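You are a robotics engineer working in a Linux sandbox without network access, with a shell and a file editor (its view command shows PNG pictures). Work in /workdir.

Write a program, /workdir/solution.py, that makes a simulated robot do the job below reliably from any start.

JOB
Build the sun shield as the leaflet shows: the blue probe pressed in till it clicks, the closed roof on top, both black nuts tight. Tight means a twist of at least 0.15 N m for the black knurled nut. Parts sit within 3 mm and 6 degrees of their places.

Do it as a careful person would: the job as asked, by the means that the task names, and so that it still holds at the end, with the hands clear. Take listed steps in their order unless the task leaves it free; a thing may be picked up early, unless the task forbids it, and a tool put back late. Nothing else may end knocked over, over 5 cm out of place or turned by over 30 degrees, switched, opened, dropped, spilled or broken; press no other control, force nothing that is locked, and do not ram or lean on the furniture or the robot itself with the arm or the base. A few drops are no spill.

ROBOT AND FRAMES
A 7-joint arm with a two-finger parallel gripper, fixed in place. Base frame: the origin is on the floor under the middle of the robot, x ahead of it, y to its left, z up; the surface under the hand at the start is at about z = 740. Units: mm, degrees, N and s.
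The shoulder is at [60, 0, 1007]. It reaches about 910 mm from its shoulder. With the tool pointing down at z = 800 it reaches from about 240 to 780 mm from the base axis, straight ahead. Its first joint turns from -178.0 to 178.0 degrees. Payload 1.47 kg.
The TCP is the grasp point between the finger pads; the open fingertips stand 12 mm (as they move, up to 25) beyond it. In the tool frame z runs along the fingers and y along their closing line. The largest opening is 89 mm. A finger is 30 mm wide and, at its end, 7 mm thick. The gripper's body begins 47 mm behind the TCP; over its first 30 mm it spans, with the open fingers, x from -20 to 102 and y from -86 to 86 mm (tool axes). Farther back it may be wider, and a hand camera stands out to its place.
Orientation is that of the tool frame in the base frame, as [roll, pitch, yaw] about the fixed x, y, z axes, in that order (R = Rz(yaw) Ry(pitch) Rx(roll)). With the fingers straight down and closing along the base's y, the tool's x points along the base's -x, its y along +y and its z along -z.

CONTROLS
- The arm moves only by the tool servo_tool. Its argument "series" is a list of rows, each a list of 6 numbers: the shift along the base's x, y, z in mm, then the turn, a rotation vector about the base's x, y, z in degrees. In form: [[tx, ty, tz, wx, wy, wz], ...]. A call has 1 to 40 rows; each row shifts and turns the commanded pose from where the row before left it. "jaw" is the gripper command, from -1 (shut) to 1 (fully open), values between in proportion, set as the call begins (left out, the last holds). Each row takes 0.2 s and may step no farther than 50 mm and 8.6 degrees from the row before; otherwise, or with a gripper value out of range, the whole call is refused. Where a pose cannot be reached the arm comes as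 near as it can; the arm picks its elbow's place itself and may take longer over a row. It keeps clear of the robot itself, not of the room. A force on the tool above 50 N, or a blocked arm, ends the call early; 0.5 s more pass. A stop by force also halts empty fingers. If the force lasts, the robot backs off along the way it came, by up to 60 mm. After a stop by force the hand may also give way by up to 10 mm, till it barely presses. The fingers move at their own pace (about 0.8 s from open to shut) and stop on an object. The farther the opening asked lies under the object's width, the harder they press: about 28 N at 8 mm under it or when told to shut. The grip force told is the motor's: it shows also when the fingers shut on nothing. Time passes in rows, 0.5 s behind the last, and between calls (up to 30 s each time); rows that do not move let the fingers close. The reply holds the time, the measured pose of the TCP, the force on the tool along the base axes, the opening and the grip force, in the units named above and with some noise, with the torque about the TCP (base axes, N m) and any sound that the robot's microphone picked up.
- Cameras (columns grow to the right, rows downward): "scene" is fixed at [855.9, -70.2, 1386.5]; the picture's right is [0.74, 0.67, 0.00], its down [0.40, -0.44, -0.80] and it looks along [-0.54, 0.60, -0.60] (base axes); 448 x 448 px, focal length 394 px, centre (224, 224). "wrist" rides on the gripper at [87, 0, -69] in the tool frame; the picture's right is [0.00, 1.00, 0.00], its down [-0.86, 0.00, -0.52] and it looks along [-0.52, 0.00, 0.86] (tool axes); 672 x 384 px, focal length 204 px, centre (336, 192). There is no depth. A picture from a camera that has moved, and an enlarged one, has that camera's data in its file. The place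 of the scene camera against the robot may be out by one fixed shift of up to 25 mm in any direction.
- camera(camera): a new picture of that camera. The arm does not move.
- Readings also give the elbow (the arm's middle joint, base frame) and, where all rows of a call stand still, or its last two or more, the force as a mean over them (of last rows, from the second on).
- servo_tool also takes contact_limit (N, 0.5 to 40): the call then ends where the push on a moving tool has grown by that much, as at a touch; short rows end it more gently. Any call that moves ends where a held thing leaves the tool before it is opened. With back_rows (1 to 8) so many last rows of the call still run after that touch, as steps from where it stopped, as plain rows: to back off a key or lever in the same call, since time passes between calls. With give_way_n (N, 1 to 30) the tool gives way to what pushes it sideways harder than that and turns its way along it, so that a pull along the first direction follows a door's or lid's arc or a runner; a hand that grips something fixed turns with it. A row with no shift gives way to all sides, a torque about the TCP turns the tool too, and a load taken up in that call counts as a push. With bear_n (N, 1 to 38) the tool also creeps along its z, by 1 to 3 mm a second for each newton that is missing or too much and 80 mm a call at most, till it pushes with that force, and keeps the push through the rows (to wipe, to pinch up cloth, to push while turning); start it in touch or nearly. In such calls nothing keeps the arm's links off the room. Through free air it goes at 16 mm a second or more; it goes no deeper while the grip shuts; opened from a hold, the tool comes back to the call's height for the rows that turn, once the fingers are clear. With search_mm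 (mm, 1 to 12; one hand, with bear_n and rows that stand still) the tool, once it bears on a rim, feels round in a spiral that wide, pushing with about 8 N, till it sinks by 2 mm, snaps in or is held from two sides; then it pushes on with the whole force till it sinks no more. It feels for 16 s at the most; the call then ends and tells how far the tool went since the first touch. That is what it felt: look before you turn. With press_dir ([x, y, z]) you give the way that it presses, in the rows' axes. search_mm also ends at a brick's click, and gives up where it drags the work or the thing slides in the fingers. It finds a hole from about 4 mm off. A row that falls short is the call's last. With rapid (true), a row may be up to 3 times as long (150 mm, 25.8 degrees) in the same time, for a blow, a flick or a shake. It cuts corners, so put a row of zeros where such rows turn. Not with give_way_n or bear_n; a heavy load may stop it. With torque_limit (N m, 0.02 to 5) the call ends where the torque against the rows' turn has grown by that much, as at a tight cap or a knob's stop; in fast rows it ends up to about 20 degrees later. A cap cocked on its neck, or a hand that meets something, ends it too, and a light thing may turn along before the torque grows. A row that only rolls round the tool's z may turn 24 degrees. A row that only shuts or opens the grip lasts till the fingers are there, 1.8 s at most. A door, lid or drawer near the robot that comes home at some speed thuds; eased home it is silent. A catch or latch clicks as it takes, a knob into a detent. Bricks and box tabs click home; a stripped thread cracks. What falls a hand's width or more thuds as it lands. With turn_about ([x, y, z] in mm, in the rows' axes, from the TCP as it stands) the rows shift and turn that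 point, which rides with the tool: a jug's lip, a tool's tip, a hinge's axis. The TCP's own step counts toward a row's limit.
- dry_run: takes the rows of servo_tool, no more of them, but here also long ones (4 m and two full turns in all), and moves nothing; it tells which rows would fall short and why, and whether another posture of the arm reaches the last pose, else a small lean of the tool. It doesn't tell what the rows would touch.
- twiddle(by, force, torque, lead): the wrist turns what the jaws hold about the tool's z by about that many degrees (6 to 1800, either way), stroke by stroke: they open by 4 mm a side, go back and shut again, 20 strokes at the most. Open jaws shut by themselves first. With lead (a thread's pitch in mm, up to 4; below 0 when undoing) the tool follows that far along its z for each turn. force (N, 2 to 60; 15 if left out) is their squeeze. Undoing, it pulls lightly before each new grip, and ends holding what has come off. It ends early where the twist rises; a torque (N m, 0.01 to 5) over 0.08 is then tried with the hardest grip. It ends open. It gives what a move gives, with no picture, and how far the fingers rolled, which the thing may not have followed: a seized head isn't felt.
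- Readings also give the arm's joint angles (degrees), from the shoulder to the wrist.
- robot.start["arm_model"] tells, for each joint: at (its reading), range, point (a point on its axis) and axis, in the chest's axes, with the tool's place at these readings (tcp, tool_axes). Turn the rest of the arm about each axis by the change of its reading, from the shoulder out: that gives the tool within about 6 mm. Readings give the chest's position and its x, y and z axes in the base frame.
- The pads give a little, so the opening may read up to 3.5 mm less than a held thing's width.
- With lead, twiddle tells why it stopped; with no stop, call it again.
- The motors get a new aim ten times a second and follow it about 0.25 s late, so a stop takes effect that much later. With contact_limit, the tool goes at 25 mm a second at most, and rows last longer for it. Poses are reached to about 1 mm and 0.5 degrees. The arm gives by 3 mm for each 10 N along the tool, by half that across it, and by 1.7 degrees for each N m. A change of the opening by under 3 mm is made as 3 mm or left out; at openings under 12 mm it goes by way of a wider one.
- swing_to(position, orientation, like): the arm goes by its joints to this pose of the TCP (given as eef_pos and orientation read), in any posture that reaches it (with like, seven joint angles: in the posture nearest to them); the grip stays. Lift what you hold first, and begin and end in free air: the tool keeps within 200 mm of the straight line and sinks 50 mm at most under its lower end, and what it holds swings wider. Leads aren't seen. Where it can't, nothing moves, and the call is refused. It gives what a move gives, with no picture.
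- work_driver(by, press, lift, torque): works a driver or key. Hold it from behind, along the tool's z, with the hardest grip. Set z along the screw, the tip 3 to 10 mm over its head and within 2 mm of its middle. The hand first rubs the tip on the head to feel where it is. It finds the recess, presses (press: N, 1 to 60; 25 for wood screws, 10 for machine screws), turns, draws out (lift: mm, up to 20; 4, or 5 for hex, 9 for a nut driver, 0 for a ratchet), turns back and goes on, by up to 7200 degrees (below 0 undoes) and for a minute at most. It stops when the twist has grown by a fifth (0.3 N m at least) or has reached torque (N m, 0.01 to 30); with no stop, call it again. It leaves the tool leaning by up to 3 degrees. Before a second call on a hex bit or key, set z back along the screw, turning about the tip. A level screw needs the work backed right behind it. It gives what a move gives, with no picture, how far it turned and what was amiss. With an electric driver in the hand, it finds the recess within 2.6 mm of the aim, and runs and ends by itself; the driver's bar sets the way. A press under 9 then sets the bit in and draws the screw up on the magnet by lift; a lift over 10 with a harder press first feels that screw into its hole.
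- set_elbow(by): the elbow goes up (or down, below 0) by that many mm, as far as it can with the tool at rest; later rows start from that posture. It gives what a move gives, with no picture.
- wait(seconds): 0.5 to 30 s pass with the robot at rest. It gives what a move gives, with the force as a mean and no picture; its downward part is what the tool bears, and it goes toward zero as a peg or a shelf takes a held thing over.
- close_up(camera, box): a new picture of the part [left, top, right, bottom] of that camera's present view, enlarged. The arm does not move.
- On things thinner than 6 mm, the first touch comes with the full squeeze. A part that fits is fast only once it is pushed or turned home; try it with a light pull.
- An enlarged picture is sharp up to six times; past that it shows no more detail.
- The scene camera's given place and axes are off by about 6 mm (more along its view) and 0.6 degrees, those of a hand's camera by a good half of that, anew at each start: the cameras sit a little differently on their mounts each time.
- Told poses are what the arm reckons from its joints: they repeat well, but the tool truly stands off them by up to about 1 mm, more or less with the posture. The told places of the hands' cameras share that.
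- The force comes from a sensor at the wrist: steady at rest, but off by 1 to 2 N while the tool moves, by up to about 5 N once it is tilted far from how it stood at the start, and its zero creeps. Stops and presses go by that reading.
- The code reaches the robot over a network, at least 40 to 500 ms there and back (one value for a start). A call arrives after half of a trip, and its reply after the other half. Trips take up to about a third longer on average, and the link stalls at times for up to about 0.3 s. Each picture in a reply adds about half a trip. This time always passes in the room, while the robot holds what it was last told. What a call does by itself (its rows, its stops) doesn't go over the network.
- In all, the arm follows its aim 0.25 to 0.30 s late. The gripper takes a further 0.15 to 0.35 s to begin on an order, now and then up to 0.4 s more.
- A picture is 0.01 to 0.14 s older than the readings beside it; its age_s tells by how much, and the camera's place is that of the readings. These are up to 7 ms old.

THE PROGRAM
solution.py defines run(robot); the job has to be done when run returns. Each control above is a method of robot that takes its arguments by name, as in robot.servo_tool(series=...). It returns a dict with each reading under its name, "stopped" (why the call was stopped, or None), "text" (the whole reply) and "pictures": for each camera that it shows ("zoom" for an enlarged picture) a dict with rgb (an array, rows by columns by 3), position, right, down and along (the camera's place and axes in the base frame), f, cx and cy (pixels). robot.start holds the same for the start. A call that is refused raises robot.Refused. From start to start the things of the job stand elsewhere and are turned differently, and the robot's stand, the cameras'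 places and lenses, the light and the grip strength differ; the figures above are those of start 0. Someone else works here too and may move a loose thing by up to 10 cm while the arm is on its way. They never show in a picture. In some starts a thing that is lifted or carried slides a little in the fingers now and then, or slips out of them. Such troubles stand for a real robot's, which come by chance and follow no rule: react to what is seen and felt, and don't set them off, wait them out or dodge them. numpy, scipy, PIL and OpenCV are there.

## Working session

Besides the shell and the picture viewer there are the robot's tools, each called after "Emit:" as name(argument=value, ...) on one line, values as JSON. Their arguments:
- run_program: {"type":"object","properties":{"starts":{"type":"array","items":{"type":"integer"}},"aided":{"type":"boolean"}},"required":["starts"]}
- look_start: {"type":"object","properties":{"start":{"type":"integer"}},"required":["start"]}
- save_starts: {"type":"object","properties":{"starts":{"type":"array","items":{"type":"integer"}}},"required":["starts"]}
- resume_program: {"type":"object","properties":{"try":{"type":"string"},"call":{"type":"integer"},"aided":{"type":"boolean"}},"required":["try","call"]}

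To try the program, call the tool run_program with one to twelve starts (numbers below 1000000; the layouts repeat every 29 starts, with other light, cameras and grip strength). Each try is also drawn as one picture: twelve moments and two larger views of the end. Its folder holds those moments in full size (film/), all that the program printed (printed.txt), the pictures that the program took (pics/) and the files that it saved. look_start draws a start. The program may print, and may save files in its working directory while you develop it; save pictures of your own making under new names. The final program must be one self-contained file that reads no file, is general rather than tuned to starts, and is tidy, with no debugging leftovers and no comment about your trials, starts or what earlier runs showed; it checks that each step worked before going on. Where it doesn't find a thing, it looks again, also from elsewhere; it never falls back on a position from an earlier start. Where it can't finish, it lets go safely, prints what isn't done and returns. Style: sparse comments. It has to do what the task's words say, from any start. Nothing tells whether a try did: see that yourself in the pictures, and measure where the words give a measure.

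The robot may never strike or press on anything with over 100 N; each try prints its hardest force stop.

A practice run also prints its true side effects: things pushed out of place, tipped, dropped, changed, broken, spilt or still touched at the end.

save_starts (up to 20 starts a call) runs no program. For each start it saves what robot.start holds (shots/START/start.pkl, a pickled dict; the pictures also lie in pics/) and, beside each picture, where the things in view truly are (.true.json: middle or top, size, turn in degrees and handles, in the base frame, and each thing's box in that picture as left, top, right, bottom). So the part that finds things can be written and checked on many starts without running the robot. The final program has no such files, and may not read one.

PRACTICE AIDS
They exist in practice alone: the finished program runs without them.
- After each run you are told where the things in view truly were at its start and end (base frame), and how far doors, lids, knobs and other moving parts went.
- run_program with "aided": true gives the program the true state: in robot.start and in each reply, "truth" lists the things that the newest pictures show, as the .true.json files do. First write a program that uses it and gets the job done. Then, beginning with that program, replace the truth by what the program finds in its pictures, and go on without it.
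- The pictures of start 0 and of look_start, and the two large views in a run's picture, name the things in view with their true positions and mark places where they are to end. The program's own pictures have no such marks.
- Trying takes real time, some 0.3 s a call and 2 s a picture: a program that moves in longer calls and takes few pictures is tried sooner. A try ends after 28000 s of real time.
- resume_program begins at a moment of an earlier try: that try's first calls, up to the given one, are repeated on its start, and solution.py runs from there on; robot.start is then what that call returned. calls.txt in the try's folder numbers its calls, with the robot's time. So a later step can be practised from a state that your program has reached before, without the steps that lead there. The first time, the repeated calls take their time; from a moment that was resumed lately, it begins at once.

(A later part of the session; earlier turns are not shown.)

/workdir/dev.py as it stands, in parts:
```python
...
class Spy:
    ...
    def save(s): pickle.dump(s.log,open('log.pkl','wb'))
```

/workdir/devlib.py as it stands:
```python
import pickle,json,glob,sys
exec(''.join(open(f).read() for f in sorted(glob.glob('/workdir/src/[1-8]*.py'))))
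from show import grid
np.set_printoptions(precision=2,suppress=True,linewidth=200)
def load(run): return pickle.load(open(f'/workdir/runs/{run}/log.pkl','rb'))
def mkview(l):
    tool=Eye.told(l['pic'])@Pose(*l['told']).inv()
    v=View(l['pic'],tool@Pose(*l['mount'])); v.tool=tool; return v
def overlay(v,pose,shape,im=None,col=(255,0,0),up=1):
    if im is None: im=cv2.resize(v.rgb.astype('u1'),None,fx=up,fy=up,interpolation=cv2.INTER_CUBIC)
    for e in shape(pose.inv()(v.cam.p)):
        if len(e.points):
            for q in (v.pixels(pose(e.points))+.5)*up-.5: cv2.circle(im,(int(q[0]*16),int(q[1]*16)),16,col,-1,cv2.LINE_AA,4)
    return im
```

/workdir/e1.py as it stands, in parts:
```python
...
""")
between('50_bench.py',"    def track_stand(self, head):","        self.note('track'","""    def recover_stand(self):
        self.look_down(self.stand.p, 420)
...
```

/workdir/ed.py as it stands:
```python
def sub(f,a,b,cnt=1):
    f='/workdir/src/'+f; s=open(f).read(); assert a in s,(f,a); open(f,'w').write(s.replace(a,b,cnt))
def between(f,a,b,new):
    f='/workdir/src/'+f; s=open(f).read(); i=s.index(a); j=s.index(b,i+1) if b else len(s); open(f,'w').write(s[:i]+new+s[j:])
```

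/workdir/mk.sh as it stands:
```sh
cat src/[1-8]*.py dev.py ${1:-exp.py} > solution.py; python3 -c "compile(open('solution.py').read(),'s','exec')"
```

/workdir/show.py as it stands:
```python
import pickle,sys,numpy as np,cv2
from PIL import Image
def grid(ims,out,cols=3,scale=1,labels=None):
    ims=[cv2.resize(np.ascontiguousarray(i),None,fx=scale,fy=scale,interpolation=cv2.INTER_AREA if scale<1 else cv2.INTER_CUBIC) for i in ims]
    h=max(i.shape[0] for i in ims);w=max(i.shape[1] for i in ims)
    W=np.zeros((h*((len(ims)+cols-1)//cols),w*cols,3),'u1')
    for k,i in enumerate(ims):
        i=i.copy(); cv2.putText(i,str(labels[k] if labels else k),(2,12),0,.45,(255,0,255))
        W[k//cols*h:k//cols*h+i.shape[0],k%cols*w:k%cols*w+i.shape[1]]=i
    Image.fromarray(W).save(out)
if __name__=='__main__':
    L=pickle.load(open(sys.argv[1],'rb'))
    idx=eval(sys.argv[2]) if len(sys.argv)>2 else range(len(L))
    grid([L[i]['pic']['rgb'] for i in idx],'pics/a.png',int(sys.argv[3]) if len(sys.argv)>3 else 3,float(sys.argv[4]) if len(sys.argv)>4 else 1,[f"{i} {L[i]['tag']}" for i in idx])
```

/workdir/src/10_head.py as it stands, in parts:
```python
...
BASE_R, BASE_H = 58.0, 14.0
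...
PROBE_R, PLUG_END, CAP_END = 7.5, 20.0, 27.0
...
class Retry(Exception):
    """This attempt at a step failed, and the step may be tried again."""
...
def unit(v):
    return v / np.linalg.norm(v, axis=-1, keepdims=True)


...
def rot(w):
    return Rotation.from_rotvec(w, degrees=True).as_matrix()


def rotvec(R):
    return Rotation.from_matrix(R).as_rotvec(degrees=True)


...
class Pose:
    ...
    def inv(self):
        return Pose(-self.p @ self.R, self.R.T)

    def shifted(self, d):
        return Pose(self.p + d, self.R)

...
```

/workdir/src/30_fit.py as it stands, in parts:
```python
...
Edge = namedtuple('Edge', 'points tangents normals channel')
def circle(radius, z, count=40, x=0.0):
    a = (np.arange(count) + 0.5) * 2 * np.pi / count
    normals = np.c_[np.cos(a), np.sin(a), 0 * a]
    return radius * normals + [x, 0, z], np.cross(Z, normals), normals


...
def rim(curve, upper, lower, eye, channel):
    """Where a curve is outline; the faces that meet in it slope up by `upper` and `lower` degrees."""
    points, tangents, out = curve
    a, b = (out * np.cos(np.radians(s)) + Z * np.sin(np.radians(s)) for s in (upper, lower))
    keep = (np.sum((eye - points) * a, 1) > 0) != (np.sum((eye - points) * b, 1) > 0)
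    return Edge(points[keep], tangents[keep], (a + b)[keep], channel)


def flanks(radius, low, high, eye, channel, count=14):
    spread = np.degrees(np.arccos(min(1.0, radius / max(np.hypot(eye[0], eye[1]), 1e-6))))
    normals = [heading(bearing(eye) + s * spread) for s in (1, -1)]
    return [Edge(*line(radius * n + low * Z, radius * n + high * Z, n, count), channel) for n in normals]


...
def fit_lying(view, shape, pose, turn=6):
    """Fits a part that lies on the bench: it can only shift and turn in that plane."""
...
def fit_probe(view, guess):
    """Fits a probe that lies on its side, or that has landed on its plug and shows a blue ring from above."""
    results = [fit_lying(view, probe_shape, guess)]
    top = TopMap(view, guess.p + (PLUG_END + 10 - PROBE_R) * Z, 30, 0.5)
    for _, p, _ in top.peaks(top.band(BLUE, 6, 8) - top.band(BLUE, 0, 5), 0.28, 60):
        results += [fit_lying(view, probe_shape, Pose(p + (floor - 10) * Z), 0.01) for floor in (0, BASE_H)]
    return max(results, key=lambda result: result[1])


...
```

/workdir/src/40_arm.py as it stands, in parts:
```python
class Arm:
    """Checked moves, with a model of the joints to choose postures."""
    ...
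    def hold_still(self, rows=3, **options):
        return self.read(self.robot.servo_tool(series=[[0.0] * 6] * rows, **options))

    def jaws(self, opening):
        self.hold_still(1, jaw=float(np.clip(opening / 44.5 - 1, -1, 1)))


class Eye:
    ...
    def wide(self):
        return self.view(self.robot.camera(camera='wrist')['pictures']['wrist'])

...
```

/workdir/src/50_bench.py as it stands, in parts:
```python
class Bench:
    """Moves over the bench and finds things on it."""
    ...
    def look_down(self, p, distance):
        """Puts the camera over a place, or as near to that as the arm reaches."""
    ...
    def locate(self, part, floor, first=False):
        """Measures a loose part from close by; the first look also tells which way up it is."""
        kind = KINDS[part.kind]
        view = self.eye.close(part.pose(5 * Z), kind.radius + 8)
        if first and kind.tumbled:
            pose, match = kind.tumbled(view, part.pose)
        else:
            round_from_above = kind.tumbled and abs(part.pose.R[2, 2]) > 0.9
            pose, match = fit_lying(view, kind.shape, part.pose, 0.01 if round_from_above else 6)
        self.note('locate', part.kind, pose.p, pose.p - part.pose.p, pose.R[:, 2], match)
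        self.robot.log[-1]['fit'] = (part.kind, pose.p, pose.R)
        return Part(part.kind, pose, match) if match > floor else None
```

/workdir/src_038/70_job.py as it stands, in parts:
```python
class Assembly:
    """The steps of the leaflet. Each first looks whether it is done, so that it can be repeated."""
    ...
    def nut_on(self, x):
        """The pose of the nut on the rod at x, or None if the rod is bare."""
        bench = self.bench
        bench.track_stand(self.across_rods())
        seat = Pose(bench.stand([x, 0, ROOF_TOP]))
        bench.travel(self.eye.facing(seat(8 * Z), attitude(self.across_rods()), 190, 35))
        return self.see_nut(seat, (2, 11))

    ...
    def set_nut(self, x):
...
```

Emit:
run_program(starts=[232,233,234,235,236,237,238,239,240,241], aided=true)

```text
start 232: the program ran to its end; ended at 212 s after 134 calls; force stops 0; side effects: none; picture: runs/040_start232/film.png
truly, at the start (base frame, mm): white louvre ring middle [195.0, 510.0, 749.0], turned 85.0 degrees; white louvre ring middle [402.0, 599.0, 749.0], turned 79.0 degrees; white louvre ring middle [517.0, 552.0, 749.0], turned -158.0 degrees; white shield roof middle [622.0, 389.0, 749.0], turned -67.0 degrees; blue air probe middle [417.0, 307.0, 747.0], turned 98.0 degrees; black knurled nut middle [255.0, 412.0, 747.0], turned -58.0 degrees; black knurled nut middle [504.0, 341.0, 747.0], turned 129.0 degrees; wooden probe holder middle [468.0, 260.0, 747.0], turned -45.0 degrees; shield stand middle [454.0, 423.0, 805.0], turned -45.0 degrees
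truly, at the end (base frame, mm): white louvre ring middle [195.0, 510.0, 749.0], turned 85.0 degrees; white louvre ring middle [402.0, 599.0, 749.0], turned 79.0 degrees; white louvre ring middle [517.0, 552.0, 749.0], turned -158.0 degrees; white shield roof middle [622.0, 389.0, 749.0], turned -67.0 degrees; blue air probe middle [454.0, 422.0, 811.0], turned -116.0 degrees; black knurled nut middle [255.0, 412.0, 747.0], turned -58.0 degrees; black knurled nut middle [504.0, 341.0, 747.0], turned 129.0 degrees; shield stand middle [454.0, 423.0, 805.0], turned -45.0 degrees; wooden probe holder middle [468.0, 260.0, 747.0], turned -45.0 degrees; shield leaflet middle [707.0, 684.0, 873.0], turned -42.0 degrees; scrap tray middle [364.0, 753.0, 754.0], turned -45.0 degrees
Trouble with prepare: the probe has moved.
stood [-95. -28.  22.] 0
DONE 1

start 233: the program ran to its end; ended at 437 s after 257 calls; force stops 0; side effects: none; picture: runs/040_start233/film.png
truly, at the start (base frame, mm): white louvre ring middle [211.0, 359.0, 749.0], turned -71.0 degrees; white louvre ring middle [292.0, 587.0, 749.0], turned -5.0 degrees; white louvre ring middle [453.0, 534.0, 749.0], turned -106.0 degrees; white shield roof middle [480.0, 380.0, 749.0], turned -175.0 degrees; blue air probe middle [386.0, 338.0, 747.0], turned 167.0 degrees; black knurled nut middle [380.0, 238.0, 747.0], turned 150.0 degrees; black knurled nut middle [440.0, 295.0, 747.0], turned -71.0 degrees; shield stand middle [313.0, 423.0, 805.0], turned -45.0 degrees; wooden probe holder middle [327.0, 260.0, 747.0], turned -45.0 degrees; shield leaflet middle [570.0, 688.0, 873.0], turned -48.0 degrees
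truly, at the end (base frame, mm): white louvre ring middle [211.0, 359.0, 749.0], turned -71.0 degrees; white louvre ring middle [292.0, 587.0, 749.0], turned -5.0 degrees; white louvre ring middle [453.0, 534.0, 749.0], turned -106.0 degrees; white shield roof middle [480.0, 380.0, 749.0], turned -175.0 degrees; blue air probe middle [281.0, 385.0, 781.0], turned -151.0 degrees; black knurled nut middle [380.0, 238.0, 747.0], turned 150.0 degrees; black knurled nut middle [440.0, 295.0, 747.0], turned -71.0 degrees; shield stand middle [313.0, 423.0, 805.0], turned -45.0 degrees; wooden probe holder middle [327.0, 260.0, 747.0], turned -45.0 degrees
stood [  5. -49.  40.] 0
Trouble with probe: the probe has moved.
Trouble with probe: the probe has moved.
Trouble with probe: the probe has moved.
Trouble with probe: the probe has moved.
Trouble with probe: the probe has moved.
Trouble with probe: the probe has moved.
Trouble with probe: the probe has moved.
Trouble with probe: the probe has moved.
giveup too many attempts failed

start 234: the program ran to its end; ended at 182 s after 102 calls; force stops 0; side effects: none; picture: runs/040_start234/film.png
truly, at the start (base frame, mm): white louvre ring middle [140.0, 420.0, 749.0], turned 149.0 degrees; white louvre ring middle [180.0, 601.0, 749.0], turned 70.0 degrees; white louvre ring middle [450.0, 487.0, 749.0], turned 133.0 degrees; white shield roof middle [214.0, 306.0, 749.0], turned 105.0 degrees; blue air probe middle [458.0, 304.0, 747.0], turned 105.0 degrees; black knurled nut middle [224.0, 503.0, 747.0], turned -131.0 degrees; black knurled nut middle [397.0, 223.0, 747.0], turned -155.0 degrees; shield stand middle [313.0, 423.0, 805.0], turned -45.0 degrees; scrap tray middle [223.0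, 753.0, 754.0], turned -45.0 degrees; black clamp knob middle [106.0, 870.0, 849.0], turned -45.0 degrees; wooden probe holder middle [327.0, 260.0, 747.0], turned -45.0 degrees; green cell middle [106.0, 846.0, 790.0], turned -45.0 degrees; orange battery cover middle [106.0, 870.0, 829.0], turned -45.0 degrees; green cell middle [130.0, 870.0, 790.0], turned -45.0 degrees; burnt cell middle [82.0, 870.0, 790.0], turned -45.0 degrees; field battery base middle [106.0, 870.0, 797.0], turned -45.0 degrees
truly, at the end (base frame, mm): white louvre ring middle [140.0, 420.0, 749.0], turned 149.0 degrees; white louvre ring middle [180.0, 601.0, 749.0], turned 70.0 degrees; white louvre ring middle [450.0, 487.0, 749.0], turned 133.0 degrees; white shield roof middle [214.0, 306.0, 749.0], turned 105.0 degrees; blue air probe middle [312.0, 423.0, 811.0], turned -122.0 degrees; black knurled nut middle [224.0, 503.0, 747.0], turned -131.0 degrees; black knurled nut middle [397.0, 223.0, 747.0], turned -155.0 degrees; shield stand middle [313.0, 423.0, 805.0], turned -45.0 degrees; wooden probe holder middle [327.0, 260.0, 747.0], turned -45.0 degrees; shield leaflet middle [550.0, 691.0, 873.0], turned -46.0 degrees; scrap tray middle [223.0, 753.0, 754.0], turned -45.0 degrees
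stood [-62. 138.  22.] 0
DONE 1

start 235: the program ran to its end; ended at 202 s after 120 calls; force stops 0; side effects: none; picture: runs/040_start235/film.png
truly, at the start (base frame, mm): white louvre ring middle [265.0, 482.0, 749.0], turned -65.0 degrees; white louvre ring middle [357.0, 550.0, 749.0], turned -41.0 degrees; white louvre ring middle [453.0, 593.0, 749.0], turned 117.0 degrees; white shield roof middle [634.0, 423.0, 749.0], turned -164.0 degrees; blue air probe middle [428.0, 283.0, 747.0], turned 40.0 degrees; black knurled nut middle [387.0, 356.0, 747.0], turned -77.0 degrees; black knurled nut middle [586.0, 538.0, 747.0], turned 85.0 degrees; shield stand middle [454.0, 423.0, 805.0], turned -45.0 degrees; wooden probe holder middle [468.0, 260.0, 747.0], turned -45.0 degrees; scrap tray middle [364.0, 753.0, 754.0], turned -45.0 degrees; black clamp knob middle [247.0, 870.0, 849.0], turned -45.0 degrees; green cell middle [247.0, 846.0, 790.0], turned -45.0 degrees; orange battery cover middle [247.0, 870.0, 829.0], turned -45.0 degrees
truly, at the end (base frame, mm): white louvre ring middle [265.0, 482.0, 749.0], turned -65.0 degrees; white louvre ring middle [357.0, 550.0, 749.0], turned -41.0 degrees; white louvre ring middle [453.0, 593.0, 749.0], turned 117.0 degrees; white shield roof middle [634.0, 423.0, 749.0], turned -164.0 degrees; blue air probe middle [455.0, 423.0, 811.0], turned 121.0 degrees; black knurled nut middle [387.0, 356.0, 747.0], turned -77.0 degrees; black knurled nut middle [586.0, 538.0, 747.0], turned 85.0 degrees; shield stand middle [454.0, 423.0, 805.0], turned -45.0 degrees; wooden probe holder middle [468.0, 260.0, 747.0], turned -45.0 degrees; shield leaflet middle [696.0, 683.0, 873.0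], turned -51.0 degrees; scrap tray middle [364.0, 753.0, 754.0], turned -45.0 degrees
stood [ 84. -66.  23.] 0
DONE 1

start 236: the program ran to its end; ended at 278 s after 170 calls; force stops 0; side effects: none; picture: runs/040_start236/film.png
truly, at the start (base frame, mm): white louvre ring middle [154.0, 549.0, 749.0], turned 116.0 degrees; white louvre ring middle [282.0, 622.0, 749.0], turned 169.0 degrees; white louvre ring middle [312.0, 385.0, 749.0], turned -136.0 degrees; white shield roof middle [502.0, 590.0, 749.0], turned -134.0 degrees; blue air probe middle [238.0, 509.0, 747.0], turned -120.0 degrees; black knurled nut middle [349.0, 305.0, 747.0], turned 117.0 degrees; black knurled nut middle [475.0, 422.0, 747.0], turned 11.0 degrees; wooden probe holder middle [397.0, 331.0, 747.0], turned -45.0 degrees; shield stand middle [383.0, 494.0, 805.0], turned -45.0 degrees
truly, at the end (base frame, mm): white louvre ring middle [154.0, 549.0, 749.0], turned 116.0 degrees; white louvre ring middle [282.0, 622.0, 749.0], turned 169.0 degrees; white louvre ring middle [312.0, 385.0, 749.0], turned -136.0 degrees; white shield roof middle [502.0, 590.0, 749.0], turned -134.0 degrees; blue air probe middle [383.0, 494.0, 811.0], turned 152.0 degrees; black knurled nut middle [349.0, 305.0, 747.0], turned 117.0 degrees; black knurled nut middle [475.0, 422.0, 747.0], turned 11.0 degrees; shield stand middle [383.0, 494.0, 805.0], turned -45.0 degrees; wooden probe holder middle [397.0, 331.0, 747.0], turned -45.0 degrees; shield leaflet middle [645.0, 769.0, 873.0], turned -43.0 degrees; scrap tray middle [293.0, 824.0, 754.0], turned -45.0 degrees
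stood [-90. -10.  23.] 0
Trouble with probe: the probe has moved.
Trouble with probe: the probe has moved.
Trouble with probe: the probe has moved.
DONE 1

start 237: the program ran to its end; ended at 200 s after 100 calls; force stops 0; side effects: none; picture: runs/040_start237/film.png
truly, at the start (base frame, mm): white louvre ring middle [207.0, 510.0, 749.0], turned -42.0 degrees; white louvre ring middle [315.0, 550.0, 749.0], turned 57.0 degrees; white louvre ring middle [307.0, 330.0, 749.0], turned -44.0 degrees; white shield roof middle [479.0, 520.0, 749.0], turned 38.0 degrees; blue air probe middle [547.0, 332.0, 747.0], turned -21.0 degrees; black knurled nut middle [269.0, 433.0, 747.0], turned -58.0 degrees; black knurled nut middle [524.0, 290.0, 747.0], turned 140.0 degrees; wooden probe holder middle [433.0, 225.0, 747.0], turned -45.0 degrees; shield stand middle [419.0, 387.0, 805.0], turned -45.0 degrees
truly, at the end (base frame, mm): white louvre ring middle [207.0, 510.0, 749.0], turned -42.0 degrees; white louvre ring middle [315.0, 550.0, 749.0], turned 57.0 degrees; white louvre ring middle [307.0, 330.0, 749.0], turned -44.0 degrees; white shield roof middle [479.0, 520.0, 749.0], turned 38.0 degrees; blue air probe middle [418.0, 387.0, 811.0], turned -125.0 degrees; black knurled nut middle [269.0, 433.0, 747.0], turned -58.0 degrees; black knurled nut middle [524.0, 290.0, 747.0], turned 140.0 degrees; shield stand middle [419.0, 387.0, 805.0], turned -45.0 degrees; wooden probe holder middle [433.0, 225.0, 747.0], turned -45.0 degrees; shield leaflet middle [665.0, 651.0, 873.0], turned -49.0 degrees; scrap tray middle [329.0, 718.0, 754.0], turned -45.0 degrees
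stood [ 92. 115.  21.] 0
DONE 1

start 238: the program ran to its end; ended at 168 s after 103 calls; force stops 0; side effects: none; picture: runs/040_start238/film.png
truly, at the start (base frame, mm): white louvre ring middle [395.0, 248.0, 749.0], turned 111.0 degrees; white louvre ring middle [578.0, 457.0, 749.0], turned 139.0 degrees; white louvre ring middle [380.0, 446.0, 749.0], turned -94.0 degrees; white shield roof middle [691.0, 314.0, 749.0], turned 10.0 degrees; blue air probe middle [509.0, 73.0, 747.0], turned -1.0 degrees; black knurled nut middle [342.0, 356.0, 747.0], turned -28.0 degrees; black knurled nut middle [556.0, 222.0, 747.0], turned -61.0 degrees; wooden probe holder middle [503.0, 154.0, 747.0], turned -45.0 degrees
truly, at the end (base frame, mm): white louvre ring middle [395.0, 248.0, 749.0], turned 111.0 degrees; white louvre ring middle [578.0, 457.0, 749.0], turned 139.0 degrees; white louvre ring middle [380.0, 446.0, 749.0], turned -94.0 degrees; white shield roof middle [691.0, 314.0, 749.0], turned 10.0 degrees; blue air probe middle [489.0, 317.0, 811.0], turned -97.0 degrees; black knurled nut middle [342.0, 356.0, 747.0], turned -28.0 degrees; black knurled nut middle [556.0, 222.0, 747.0], turned -61.0 degrees; shield stand middle [489.0, 317.0, 805.0], turned -45.0 degrees; wooden probe holder middle [503.0, 154.0, 747.0], turned -45.0 degrees; shield leaflet middle [736.0, 573.0, 873.0], turned -44.0 degrees; scrap tray middle [400.0, 647.0, 754.0], turned -45.0 degrees
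stood [120.  76.  23.] 0
DONE 1

start 239: the program ran to its end; ended at 276 s after 147 calls; force stops 0; side effects: none; picture: runs/040_start239/film.png
truly, at the start (base frame, mm): white louvre ring middle [489.0, 508.0, 749.0], turned 155.0 degrees; white louvre ring middle [192.0, 425.0, 749.0], turned 26.0 degrees; white louvre ring middle [274.0, 515.0, 749.0], turned -50.0 degrees; white shield roof middle [501.0, 363.0, 749.0], turned -40.0 degrees; blue air probe middle [608.0, 403.0, 747.0], turned 8.0 degrees; black knurled nut middle [347.0, 620.0, 747.0], turned 53.0 degrees; black knurled nut middle [524.0, 430.0, 747.0], turned 40.0 degrees; wooden probe holder middle [397.0, 260.0, 747.0], turned -45.0 degrees
truly, at the end (base frame, mm): white louvre ring middle [489.0, 508.0, 749.0], turned 155.0 degrees; white louvre ring middle [190.0, 425.0, 749.0], turned 25.0 degrees; white louvre ring middle [274.0, 515.0, 749.0], turned -50.0 degrees; white shield roof middle [501.0, 363.0, 749.0], turned -40.0 degrees; blue air probe middle [384.0, 423.0, 811.0], turned 153.0 degrees; black knurled nut middle [347.0, 620.0, 747.0], turned 53.0 degrees; black knurled nut middle [524.0, 430.0, 747.0], turned 40.0 degrees; shield stand middle [383.0, 423.0, 805.0], turned -45.0 degrees; wooden probe holder middle [397.0, 260.0, 747.0], turned -45.0 degrees; shield leaflet middle [648.0, 701.0, 873.0], turned -42.0 degrees; scrap tray middle [293.0, 753.0, 754.0], turned -45.0 degrees
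stood [-107.  -76.   22.] 0
DONE 1

start 240: the program ran to its end; ended at 148 s after 103 calls; force stops 0; side effects: none; picture: runs/040_start240/film.png
truly, at the start (base frame, mm): white louvre ring middle [283.0, 480.0, 749.0], turned -78.0 degrees; white louvre ring middle [584.0, 545.0, 749.0], turned 169.0 degrees; white louvre ring middle [331.0, 658.0, 749.0], turned 89.0 degrees; white shield roof middle [541.0, 407.0, 749.0], turned 157.0 degrees; blue air probe middle [644.0, 403.0, 747.0], turned -71.0 degrees; black knurled nut middle [552.0, 633.0, 747.0], turned -87.0 degrees; black knurled nut middle [561.0, 302.0, 747.0], turned 7.0 degrees; wooden probe holder middle [468.0, 331.0, 747.0], turned -45.0 degrees; shield stand middle [454.0, 494.0, 805.0], turned -45.0 degrees
truly, at the end (base frame, mm): white louvre ring middle [283.0, 480.0, 749.0], turned -78.0 degrees; white louvre ring middle [584.0, 545.0, 749.0], turned 169.0 degrees; white louvre ring middle [331.0, 658.0, 749.0], turned 89.0 degrees; white shield roof middle [541.0, 407.0, 749.0], turned 157.0 degrees; blue air probe middle [454.0, 494.0, 810.0], turned -92.0 degrees; black knurled nut middle [552.0, 633.0, 747.0], turned -87.0 degrees; black knurled nut middle [561.0, 302.0, 747.0], turned 7.0 degrees; shield stand middle [454.0, 494.0, 805.0], turned -45.0 degrees; wooden probe holder middle [468.0, 331.0, 747.0], turned -45.0 degrees; shield leaflet middle [688.0, 747.0, 873.0], turned -41.0 degrees; scrap tray middle [364.0, 824.0, 754.0], turned -45.0 degrees
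stood [-56. -82.  22.] 0
DONE 1

start 241: the program ran to its end; ended at 386 s after 248 calls; force stops 0; side effects: none; picture: runs/040_start241/film.png
truly, at the start (base frame, mm): white louvre ring middle [193.0, 586.0, 749.0], turned 62.0 degrees; white louvre ring middle [348.0, 640.0, 749.0], turned 42.0 degrees; white louvre ring middle [529.0, 475.0, 749.0], turned 29.0 degrees; white shield roof middle [308.0, 373.0, 749.0], turned 84.0 degrees; blue air probe middle [463.0, 573.0, 747.0], turned 3.0 degrees; black knurled nut middle [444.0, 306.0, 747.0], turned -36.0 degrees; black knurled nut middle [489.0, 393.0, 747.0], turned -43.0 degrees; shield stand middle [383.0, 494.0, 805.0], turned -45.0 degrees; wooden probe holder middle [397.0, 331.0, 747.0], turned -45.0 degrees
truly, at the end (base frame, mm): white louvre ring middle [193.0, 586.0, 749.0], turned 62.0 degrees; white louvre ring middle [348.0, 640.0, 749.0], turned 42.0 degrees; white louvre ring middle [529.0, 475.0, 749.0], turned 29.0 degrees; white shield roof middle [308.0, 373.0, 749.0], turned 84.0 degrees; blue air probe middle [346.0, 460.0, 780.0], turned -124.0 degrees; black knurled nut middle [444.0, 306.0, 747.0], turned -36.0 degrees; black knurled nut middle [489.0, 393.0, 747.0], turned -43.0 degrees; shield stand middle [383.0, 494.0, 805.0], turned -45.0 degrees; wooden probe holder middle [397.0, 331.0, 747.0], turned -45.0 degrees
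stood [ -3. -50.  39.] 0
Trouble with probe: the probe has moved.
Trouble with probe: the probe has moved.
Trouble with probe: the probe has moved.
Trouble with probe: the probe has moved.
Trouble with probe: the probe has moved.
Trouble with probe: the probe has moved.
Trouble with probe: the probe has moved.
Trouble with probe: the probe has moved.
giveup too many attempts failed
```

```bash
cd /workdir && for s in 232 233 234 235 236 237 238 239 240 241; do echo $s; grep -E 'locate probe|grip probe|route' runs/040_start$s/trace.txt | awk '/locate/{printf "%.2f ", $NF; next} /grip/{printf "\n  grip %s %s cost %s yaw %d: ", $4,$5,$7,$9; next} {printf "| %s ", $0}' | cut -c1-200 | head -9; echo; done
python3 - <<'E'
from devlib import *
ims=[];tags=[]
for r in ('233','241','236','235'):
    L=load('040_start'+r); n=0
    for i,l in enumerate(L):
        t=[t for t in (l['truth'] or []) if 'air probe' in t['name'] and t.get('tilt')==0]
        if t and 'locate' in l['tag'] and n<3 and mkview(l).cam.p[2]<1000:
            n+=1; ims.append(overlay(mkview(l),Pose(*l['fit'][1:]),probe_shape)); tags.append(f'{r} {i}')
grid(ims,'pics/a.png',3,.65,tags)
E
```

```text
232
1.00 
  grip 15 False cost 20 yaw 97: 1.00 1.00 1.00 1.00 
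  grip 15 True cost 0 yaw 97: 0.05 1.00 
  grip 15 True cost 0 yaw 115: 0.98 0.92 0.83 0.85 
  grip 15 True cost 0 yaw -14: 0.46 0.84 0.82 | 162.1 route 1 [-94.76 -27.82  46.44] [-50.  -86.6  48. ] [  0.   0. 109.] 1890.4501492879263 

233
1.00 
  grip 15 False cost 20 yaw -12: 0.89 0.91 0.94 1.00 
  grip 15 True cost 0 yaw 167: 0.97 0.89 0.70 0.90 
  grip 15 True cost 0 yaw 59: 0.66 0.62 0.24 0.86 
  grip 15 True cost 0 yaw 59: 0.66 0.64 0.21 0.84 
  grip 15 True cost 0 yaw 59: 0.65 0.56 0.22 0.88 
  grip 15 True cost 0 yaw 59: 0.65 0.66 0.24 0.85 
  grip 15 True cost 0 yaw 59: 0.65 0.62 0.22 0.86 
  grip 15 True cost 0 yaw 59: 0.65 0.61 0.23 0.84 

234
1.00 
  grip 15 True cost 0 yaw 104: 0.98 0.93 0.69 0.88 
  grip 15 True cost 0 yaw 0: 0.49 0.82 0.78 | 119.4 route 2 [-62.03 137.32  46.06] [-50.  -86.6  48. ] [ -0.   0. 109.] 1928.0262210848189 

235
1.00 
  grip 47 False cost 35 yaw -49: 0.88 0.88 0.85 0.99 
  grip 15 True cost 0 yaw 40: 0.94 0.80 0.62 0.89 
  grip 15 True cost 0 yaw 45: 0.62 0.72 0.65 | 151.9 route 1 [ 84.2  -66.06  46.48] [ 50.  -86.6  48. ] [  0.   0. 109.] 1883.7401592252756 

236
1.00 
  grip 15 False cost 20 yaw 60: 0.91 0.90 0.92 1.00 
  grip 15 True cost 0 yaw -74: 0.85 0.62 0.50 0.89 
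  grip 15 True cost 0 yaw 45: 0.35 0.86 
  grip 15 True cost 0 yaw 59: 0.34 0.88 
  grip 15 True cost 0 yaw 59: 0.35 0.89 
  grip 15 True cost 0 yaw 59: 0.36 0.75 0.66 | 230.9 route 1 [-90.64  -9.46  46.79] [-50.  -86.6  48. ] [  0.   0. 109.] 1890.1931902794136 

237
1.00 
  grip 15 True cost 0 yaw -21: 0.85 0.76 0.53 0.85 
  grip 15 True cost 0 yaw 105: 0.60 0.71 0.78 | 134.9 route 2 [ 94.43 115.09  45.95] [ 50.  -86.6  48. ] [  0.   0. 109.] 1930.8021768985416 

238
1.00 
  grip 15 True cost 0 yaw -1: 0.84 0.80 0.54 0.88 
  grip 15 True cost 0 yaw 45: 0.65 0.74 0.55 | 107.9 route 2 [120.    76.47  46.25] [120.    76.47  46.75] [  0.   0. 179.] 2021.8526947803746 

239
1.00 
  grip 15 False cost 20 yaw 7: 1.00 1.00 0.77 1.00 
  grip 15 True cost 0 yaw 7: 0.90 0.82 0.58 0.85 
  grip 15 False cost 30 yaw 29: 0.55 0.53 0.59 0.86 
  grip 15 True cost 0 yaw 59: 0.65 0.70 0.76 | 218.3 route 1 [-207.22  -82.26   46.53] [-50.  -86.6  48. ] [  0.   0. 109.] 1909.037337349002 

240
1.00 
  grip 15 True cost 0 yaw -71: 0.67 0.53 0.49 0.84 
  grip 15 True cost 0 yaw 59: 0.64 0.70 0.72 | 103.6 route 1 [-54.96 -81.62  46.15] [-54.96 -81.62  48.  ] [  0.   0. 109.] 1868.7158827343815 

241
1.00 
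  grip 15 False cost 20 yaw 2: 0.99 0.98 0.72 1.00 
  grip 15 True cost 0 yaw 138: 0.98 0.91 0.65 0.86 
  grip 15 True cost 0 yaw 59: 0.26 0.84 
  grip 15 True cost 0 yaw 59: 0.56 0.54 0.19 0.86 
  grip 15 True cost 0 yaw 59: 0.56 0.55 0.19 0.81 
  grip 15 True cost 0 yaw 59: 0.53 0.51 0.20 0.85 
  grip 15 True cost 0 yaw 59: 0.55 0.54 0.22 0.85 
  grip 15 True cost 0 yaw 59: 0.54 0.53 0.28 0.85 
```

View /workdir/pics/a.png

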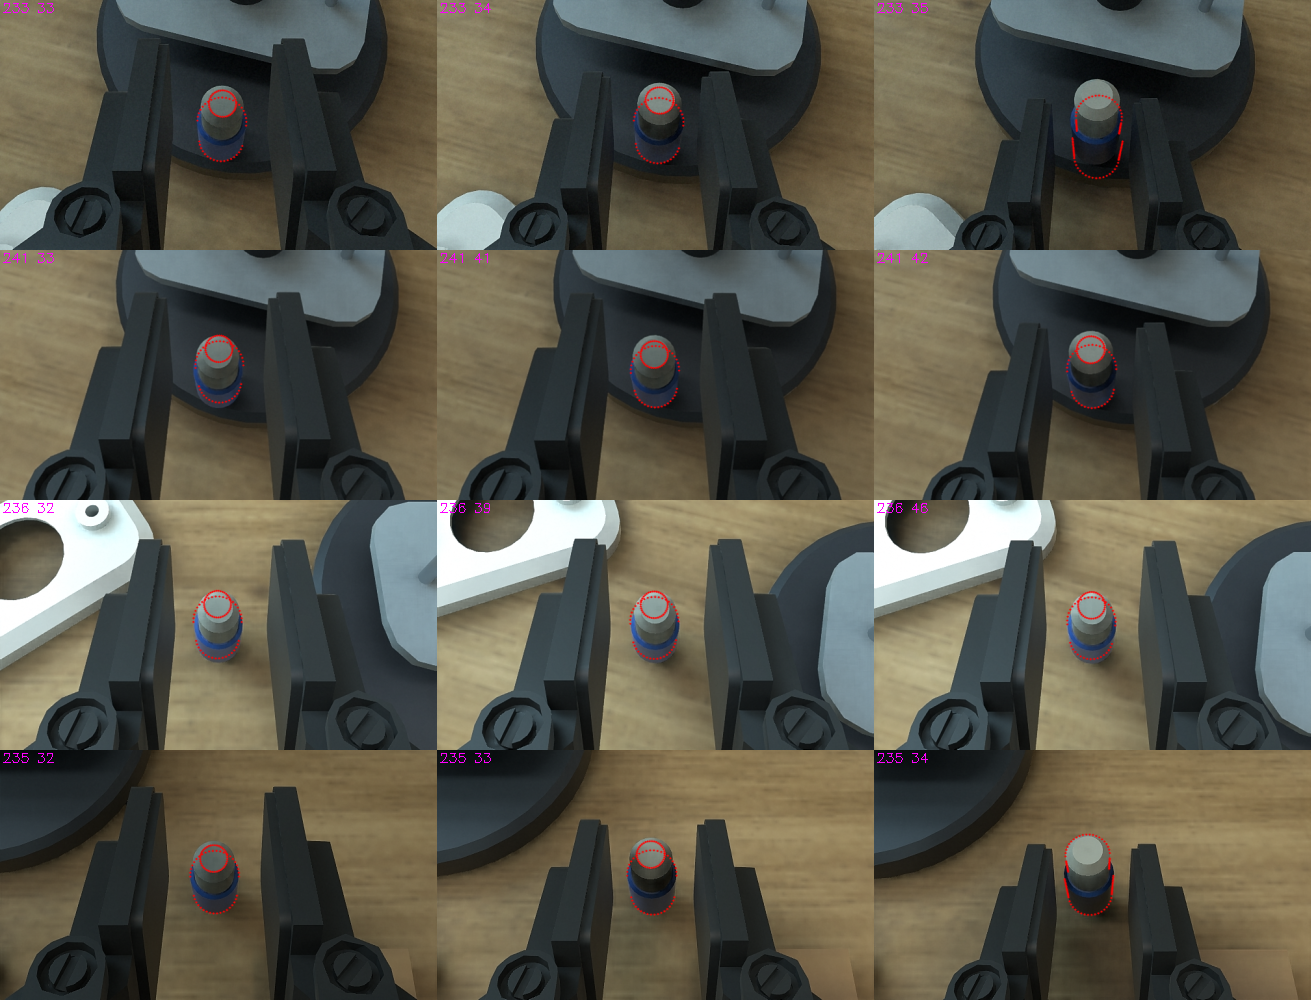

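```bash
cd /workdir && python3 - <<'E'
from ed import *
between('30_fit.py','def probe_shape(eye):','def held_probe_shape','''def shoulder_shape(eye):
    """The probe from above: the tip of the cap, and the blue ring round it as far as the cap leaves it free."""
    points, tangents, out = circle(1, 0)
    free = out @ unit(eye) > -0.05
    return [Edge(*circle(3.8, CAP_END), 'light'),
            *(Edge(r * points[free] + 10 * Z, tangents[free], s * out[free], 'blue') for r, s in ((PROBE_R, 1), (6.05, -1)))]


def probe_shape(eye):
    if unit(eye)[2] > 0.9:
        return shoulder_shape(eye)
    return [*flanks(PROBE_R - 0.05, -9, 9, eye, 'blue'), rim(circle(PROBE_R, -10), 0, -90, eye, 'blue'),
            *flanks(6.05, 14, 22, eye, 'grey', 10), rim(circle(3.8, CAP_END), 90, 30, eye, 'grey'),
            rim(circle(6.05, 23.6), 30, 0, eye, 'grey')]


''')
E
cat > t_stand3.py <<'E'
from devlib import *
ims=[];tags=[]
for r in range(232,242):
    L=load('040_start%d'%r); o=[]; first=None
    for i,l in enumerate(L):
        t=[t for t in (l['truth'] or []) if 'air probe' in t['name'] and t.get('tilt')==0 and t['centre'][2]<800]
        if t and 'locate' in l['tag']:
            v=mkview(l); p=Pose(*l['fit'][1:])
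            if v.cam.p[2]>1000:
                q,m=fit_probe(v,Pose([p.p[0]+3,p.p[1]+2,748],rot(90*Y))); first=q; o.append('| %.2f z%d'%(m,q.p[2]-740))
            else:
                q,m=fit_lying(v,probe_shape,first,0.01); o.append('%.2f(%.1f)'%(m,np.linalg.norm(q.p-first.p)))
                if r in(233,236) and len(ims)<(3 if r==233 else 6): ims.append(overlay(v,q,probe_shape)); tags.append(str(i))
    print(r,*o[:16])
grid(ims,'pics/a.png',3,.65,tags)
E
python3 t_stand3.py
```

```text
232 | 0.78 z20 0.60(0.6) 0.97(0.6) 0.90(0.4)
233 | 0.78 z34 0.79(0.1) 0.90(0.1) 0.81(0.1) | 0.75 z34 0.78(0.5) 0.90(0.3) 0.81(0.3) | 0.73 z34 0.76(0.4) 0.89(0.4) 0.81(0.5) | 0.76 z34 0.80(0.1) 0.92(0.3) 0.79(0.1)
234 | 0.89 z34 0.62(3.4) 0.49(3.9) 0.45(4.3)
235 | 0.82 z20 0.79(0.6) 0.88(0.5) 0.89(0.7)
236 | 0.81 z20 0.83(0.1) | 0.78 z20 0.81(0.4) | 0.79 z20 0.81(0.5) | 0.78 z20 0.81(0.5) 0.91(0.5) 0.84(0.5)
237 | 0.81 z34 0.69(3.5) 0.57(4.2) 0.50(4.6)
238 | 0.80 z20 0.80(0.8) 0.87(0.8) 0.87(0.7)
239 | 0.76 z20 0.53(0.2) 0.53(0.4) 0.59(0.3) | 0.82 z20 0.83(0.2) 0.88(0.5) 0.85(0.4)
240 | 0.76 z34 0.67(2.6) 0.54(3.1) 0.42(3.9)
241 | 0.66 z34 0.75(0.4) | 0.68 z34 0.75(0.1) 0.77(0.2) 0.77(0.2) | 0.68 z34 0.73(0.3) 0.76(0.4) 0.77(0.5) | 0.68 z34 0.75(0.1) 0.77(0.2) 0.76(0.5) | 0.68 z34 0.75(0.4)
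```

```bash
cd /workdir && python3 - <<'E'
from ed import *
sub('30_fit.py','''        results += [fit_lying(view, probe_shape, Pose(p + (floor - 10) * Z), 0.01) for floor in (0, BASE_H)]
''','''        results.append(fit_lying(view, probe_shape, Pose(p - 10 * Z), 0.01))
''')
sub('50_bench.py','''            pose, match = kind.tumbled(view, part.pose)
''','''            pose, match = kind.tumbled(view, part.pose)
            if np.linalg.norm((pose.p - self.stand.p)[:2]) < BASE_R - 2:
                pose, match = kind.tumbled(view, part.pose.shifted(BASE_H * Z))
''')
E
sh mk.sh exp_stand.py
```

```text
(no output)
```

Emit:
run_program(starts=[233,241,236,242,243], aided=true)

```text
start 233: the program ran to its end; ended at 205 s after 118 calls; force stops 0; side effects: none; picture: runs/041_start233/film.png
truly, at the start (base frame, mm): white louvre ring middle [211.0, 359.0, 749.0], turned -71.0 degrees; white louvre ring middle [292.0, 587.0, 749.0], turned -5.0 degrees; white louvre ring middle [453.0, 534.0, 749.0], turned -106.0 degrees; white shield roof middle [480.0, 380.0, 749.0], turned -175.0 degrees; blue air probe middle [386.0, 338.0, 747.0], turned 167.0 degrees; black knurled nut middle [380.0, 238.0, 747.0], turned 150.0 degrees; black knurled nut middle [440.0, 295.0, 747.0], turned -71.0 degrees; shield stand middle [313.0, 423.0, 805.0], turned -45.0 degrees; wooden probe holder middle [327.0, 260.0, 747.0], turned -45.0 degrees; shield leaflet middle [570.0, 688.0, 873.0], turned -48.0 degrees
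truly, at the end (base frame, mm): white louvre ring middle [211.0, 359.0, 749.0], turned -71.0 degrees; white louvre ring middle [292.0, 587.0, 749.0], turned -5.0 degrees; white louvre ring middle [453.0, 534.0, 749.0], turned -106.0 degrees; white shield roof middle [480.0, 380.0, 749.0], turned -175.0 degrees; blue air probe middle [312.0, 422.0, 811.0], turned -167.0 degrees; black knurled nut middle [380.0, 238.0, 747.0], turned 150.0 degrees; black knurled nut middle [440.0, 295.0, 747.0], turned -71.0 degrees; shield stand middle [313.0, 423.0, 805.0], turned -45.0 degrees; wooden probe holder middle [327.0, 260.0, 747.0], turned -45.0 degrees; shield leaflet middle [570.0, 688.0, 873.0], turned -48.0 degrees; scrap tray middle [223.0, 753.0, 754.0], turned -45.0 degrees
stood [  5. -48.  39.] 0
DONE 1

start 241: the program ran to its end; ended at 198 s after 123 calls; force stops 0; side effects: none; picture: runs/041_start241/film.png
truly, at the start (base frame, mm): white louvre ring middle [193.0, 586.0, 749.0], turned 62.0 degrees; white louvre ring middle [348.0, 640.0, 749.0], turned 42.0 degrees; white louvre ring middle [529.0, 475.0, 749.0], turned 29.0 degrees; white shield roof middle [308.0, 373.0, 749.0], turned 84.0 degrees; blue air probe middle [463.0, 573.0, 747.0], turned 3.0 degrees; black knurled nut middle [444.0, 306.0, 747.0], turned -36.0 degrees; black knurled nut middle [489.0, 393.0, 747.0], turned -43.0 degrees; shield stand middle [383.0, 494.0, 805.0], turned -45.0 degrees; wooden probe holder middle [397.0, 331.0, 747.0], turned -45.0 degrees
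truly, at the end (base frame, mm): white louvre ring middle [193.0, 586.0, 749.0], turned 62.0 degrees; white louvre ring middle [348.0, 640.0, 749.0], turned 42.0 degrees; white louvre ring middle [529.0, 475.0, 749.0], turned 29.0 degrees; white shield roof middle [308.0, 373.0, 749.0], turned 84.0 degrees; blue air probe middle [383.0, 493.0, 811.0], turned -166.0 degrees; black knurled nut middle [444.0, 306.0, 747.0], turned -36.0 degrees; black knurled nut middle [489.0, 393.0, 747.0], turned -43.0 degrees; shield stand middle [383.0, 494.0, 805.0], turned -45.0 degrees; wooden probe holder middle [397.0, 331.0, 747.0], turned -45.0 degrees; shield leaflet middle [634.0, 755.0, 873.0], turned -44.0 degrees; scrap tray middle [293.0, 824.0, 754.0], turned -45.0 degrees
stood [ -4. -50.  40.] 0
DONE 1

start 236: the program ran to its end; ended at 213 s after 134 calls; force stops 0; side effects: none; picture: runs/041_start236/film.png
truly, at the start (base frame, mm): white louvre ring middle [154.0, 549.0, 749.0], turned 116.0 degrees; white louvre ring middle [282.0, 622.0, 749.0], turned 169.0 degrees; white louvre ring middle [312.0, 385.0, 749.0], turned -136.0 degrees; white shield roof middle [502.0, 590.0, 749.0], turned -134.0 degrees; blue air probe middle [238.0, 509.0, 747.0], turned -120.0 degrees; black knurled nut middle [349.0, 305.0, 747.0], turned 117.0 degrees; black knurled nut middle [475.0, 422.0, 747.0], turned 11.0 degrees; wooden probe holder middle [397.0, 331.0, 747.0], turned -45.0 degrees; shield stand middle [383.0, 494.0, 805.0], turned -45.0 degrees
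truly, at the end (base frame, mm): white louvre ring middle [154.0, 549.0, 749.0], turned 116.0 degrees; white louvre ring middle [282.0, 622.0, 749.0], turned 169.0 degrees; white louvre ring middle [312.0, 385.0, 749.0], turned -136.0 degrees; white shield roof middle [502.0, 590.0, 749.0], turned -134.0 degrees; blue air probe middle [383.0, 494.0, 811.0], turned -3.0 degrees; black knurled nut middle [349.0, 305.0, 747.0], turned 117.0 degrees; black knurled nut middle [475.0, 422.0, 747.0], turned 11.0 degrees; shield stand middle [383.0, 494.0, 805.0], turned -45.0 degrees; wooden probe holder middle [397.0, 331.0, 747.0], turned -45.0 degrees; shield leaflet middle [645.0, 769.0, 873.0], turned -43.0 degrees; scrap tray middle [293.0, 824.0, 754.0], turned -45.0 degrees
Trouble with prepare: the probe has moved.
stood [-90.  -9.  23.] 0
DONE 1

start 242: the program ran to its end; ended at 211 s after 120 calls; force stops 0; side effects: none; picture: runs/041_start242/film.png
truly, at the start (base frame, mm): white louvre ring middle [203.0, 457.0, 749.0], turned 141.0 degrees; white louvre ring middle [244.0, 309.0, 749.0], turned 92.0 degrees; white louvre ring middle [340.0, 551.0, 749.0], turned -131.0 degrees; white shield roof middle [449.0, 480.0, 749.0], turned 126.0 degrees; blue air probe middle [447.0, 260.0, 747.0], turned 140.0 degrees; black knurled nut middle [509.0, 318.0, 747.0], turned -101.0 degrees; black knurled nut middle [460.0, 338.0, 747.0], turned 143.0 degrees; wooden probe holder middle [362.0, 225.0, 747.0], turned -45.0 degrees; shield stand middle [348.0, 387.0, 805.0], turned -45.0 degrees
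truly, at the end (base frame, mm): white louvre ring middle [203.0, 457.0, 749.0], turned 141.0 degrees; white louvre ring middle [244.0, 309.0, 749.0], turned 92.0 degrees; white louvre ring middle [340.0, 551.0, 749.0], turned -131.0 degrees; white shield roof middle [449.0, 480.0, 749.0], turned 126.0 degrees; blue air probe middle [348.0, 387.0, 811.0], turned -165.0 degrees; black knurled nut middle [509.0, 318.0, 747.0], turned -101.0 degrees; black knurled nut middle [460.0, 338.0, 747.0], turned 143.0 degrees; shield stand middle [348.0, 388.0, 805.0], turned -45.0 degrees; wooden probe holder middle [362.0, 225.0, 747.0], turned -45.0 degrees; shield leaflet middle [616.0, 665.0, 873.0], turned -45.0 degrees; scrap tray middle [258.0, 718.0, 754.0], turned -45.0 degrees
stood [ -2. -50.  39.] 0
DONE 1

start 243: the program ran to its end; ended at 181 s after 104 calls; force stops 0; side effects: none; picture: runs/041_start243/film.png
truly, at the start (base frame, mm): white louvre ring middle [290.0, 303.0, 749.0], turned 135.0 degrees; white louvre ring middle [268.0, 583.0, 749.0], turned 54.0 degrees; white louvre ring middle [208.0, 409.0, 749.0], turned 16.0 degrees; white shield roof middle [568.0, 335.0, 749.0], turned -11.0 degrees; blue air probe middle [351.0, 324.0, 747.0], turned 147.0 degrees; black knurled nut middle [489.0, 170.0, 747.0], turned 172.0 degrees; black knurled nut middle [310.0, 461.0, 747.0], turned -66.0 degrees; wooden probe holder middle [433.0, 225.0, 747.0], turned -45.0 degrees; shield stand middle [419.0, 387.0, 805.0], turned -45.0 degrees
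truly, at the end (base frame, mm): white louvre ring middle [290.0, 303.0, 749.0], turned 135.0 degrees; white louvre ring middle [268.0, 583.0, 749.0], turned 54.0 degrees; white louvre ring middle [208.0, 409.0, 749.0], turned 16.0 degrees; white shield roof middle [568.0, 335.0, 749.0], turned -11.0 degrees; blue air probe middle [419.0, 388.0, 811.0], turned -156.0 degrees; black knurled nut middle [489.0, 170.0, 747.0], turned 172.0 degrees; black knurled nut middle [310.0, 461.0, 747.0], turned -66.0 degrees; shield stand middle [419.0, 388.0, 805.0], turned -45.0 degrees; wooden probe holder middle [433.0, 225.0, 747.0], turned -45.0 degrees; shield leaflet middle [685.0, 667.0, 873.0], turned -43.0 degrees; scrap tray middle [329.0, 718.0, 754.0], turned -45.0 degrees
stood [ -4. 127.  22.] 0
DONE 1
```

```bash
cd /workdir && cp -r src src_041 && cat > exp_drop3.py <<'E'
import sys
final_run=run
def run(robot):
    spy=Spy(robot); init=Assembly.__init__
    def hook(self,r): init(self,r); spy.job=self
    Assembly.__init__=hook
    rng=np.random.default_rng(int(abs(robot.start['eef_pos'][0])*10)+SEED)
    go,feel=Arm.go,Arm.feel; st={'n':0,'name':'','k':0,'at':0}
    def maybe(self,goal,do):
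        if sys._getframe(2).f_code.co_name=='carry' and st['n']<st['max']:
            st['k']+=1
            if st['k']>st['at']:
                st['n']+=1; st['k']=0; st['at']=rng.choice([0,0,1,1,2])
                t=rng.uniform(0.15,1); a=self.aim
                do(Pose(a.p+t*(goal.p-a.p),rot(t*rotvec(goal.R@a.R.T))@a.R))
                job=spy.job; kind=job.hand.part.kind; where=(self.tool@job.hand.held).p
                key={'ring':'ring','roof':'roof','nut':'nut','probe':'air probe'}[kind]
                job.hand.held=None; self.jaws(self.width+10)
                self.hold_still(5)
                job.bench.look_down(job.bench.stand.p,420); job.eye.wide()
                c=[x for x in spy.truth if key in x['name']]
                old=st['truth']; c=[x for x in c if all(np.linalg.norm(np.array(x['centre'])-o['centre'])>2 for o in old)]
                print('DROP',st['name'][4:],job.bench.stand.inv()(where).round(),'->',*[(job.bench.stand.inv()(x['centre']).round().astype(int).tolist(),x['tilt']) for x in c],flush=True)
                raise Retry('test')
    def go2(self,goal,step=30): maybe(self,goal,lambda g:go(self,g,step)); return go(self,goal,step)
    def feel2(self,goal,limit,step=5): maybe(self,goal,lambda g:feel(self,g,limit,step)); return feel(self,goal,limit,step)
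    Arm.go,Arm.feel=go2,feel2
    cand=Bench.search
    def search(self,kind):
        self.look_down(self.stand.p,420); self.eye.wide(); st['truth']=spy.truth
        return cand(self,kind)
    Bench.search=search
    att=Assembly.attempt
    def attempt(self,name,step):
        st.update(n=0,name=name,k=0,at=rng.choice([0,0,1,1,2]),max=2 if 'nut' in name or 'probe' in name else 1)
        try: att(self,name,step)
        except GiveUp as e:
            if 'nut' not in name and 'probe' not in name: raise
            print('FAILED',name,e); self.bench.plugged=True
    Assembly.attempt=attempt
    fas=Assembly.fasten
    def fasten(self,x,again):
        nut=self.nut_on(x) if again else None
        if nut is None: self.set_nut(x); nut=self.nut_on(x)
        if nut is None: raise Retry('not on')
        t=min((t for t in spy.truth if 'nut' in t['name']),key=lambda t:np.linalg.norm(np.array(t['centre'])-nut.p))
        print('ON',t['tilt'])
    Assembly.fasten=fasten
    import builtins
    global print
    print=lambda *a,**k: None if 'test' in str(a[0]) and 'Trouble' in str(a[0]) else builtins.print(*a,**k)
    try: final_run(spy)
    finally:
        Assembly.__init__=init; Assembly.attempt=att; Arm.go,Arm.feel=go,feel; Assembly.fasten=fas; Bench.search=cand; spy.save()
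SEED=1
E
sh mk.sh exp_drop3.py
```

```text
(no output)
```

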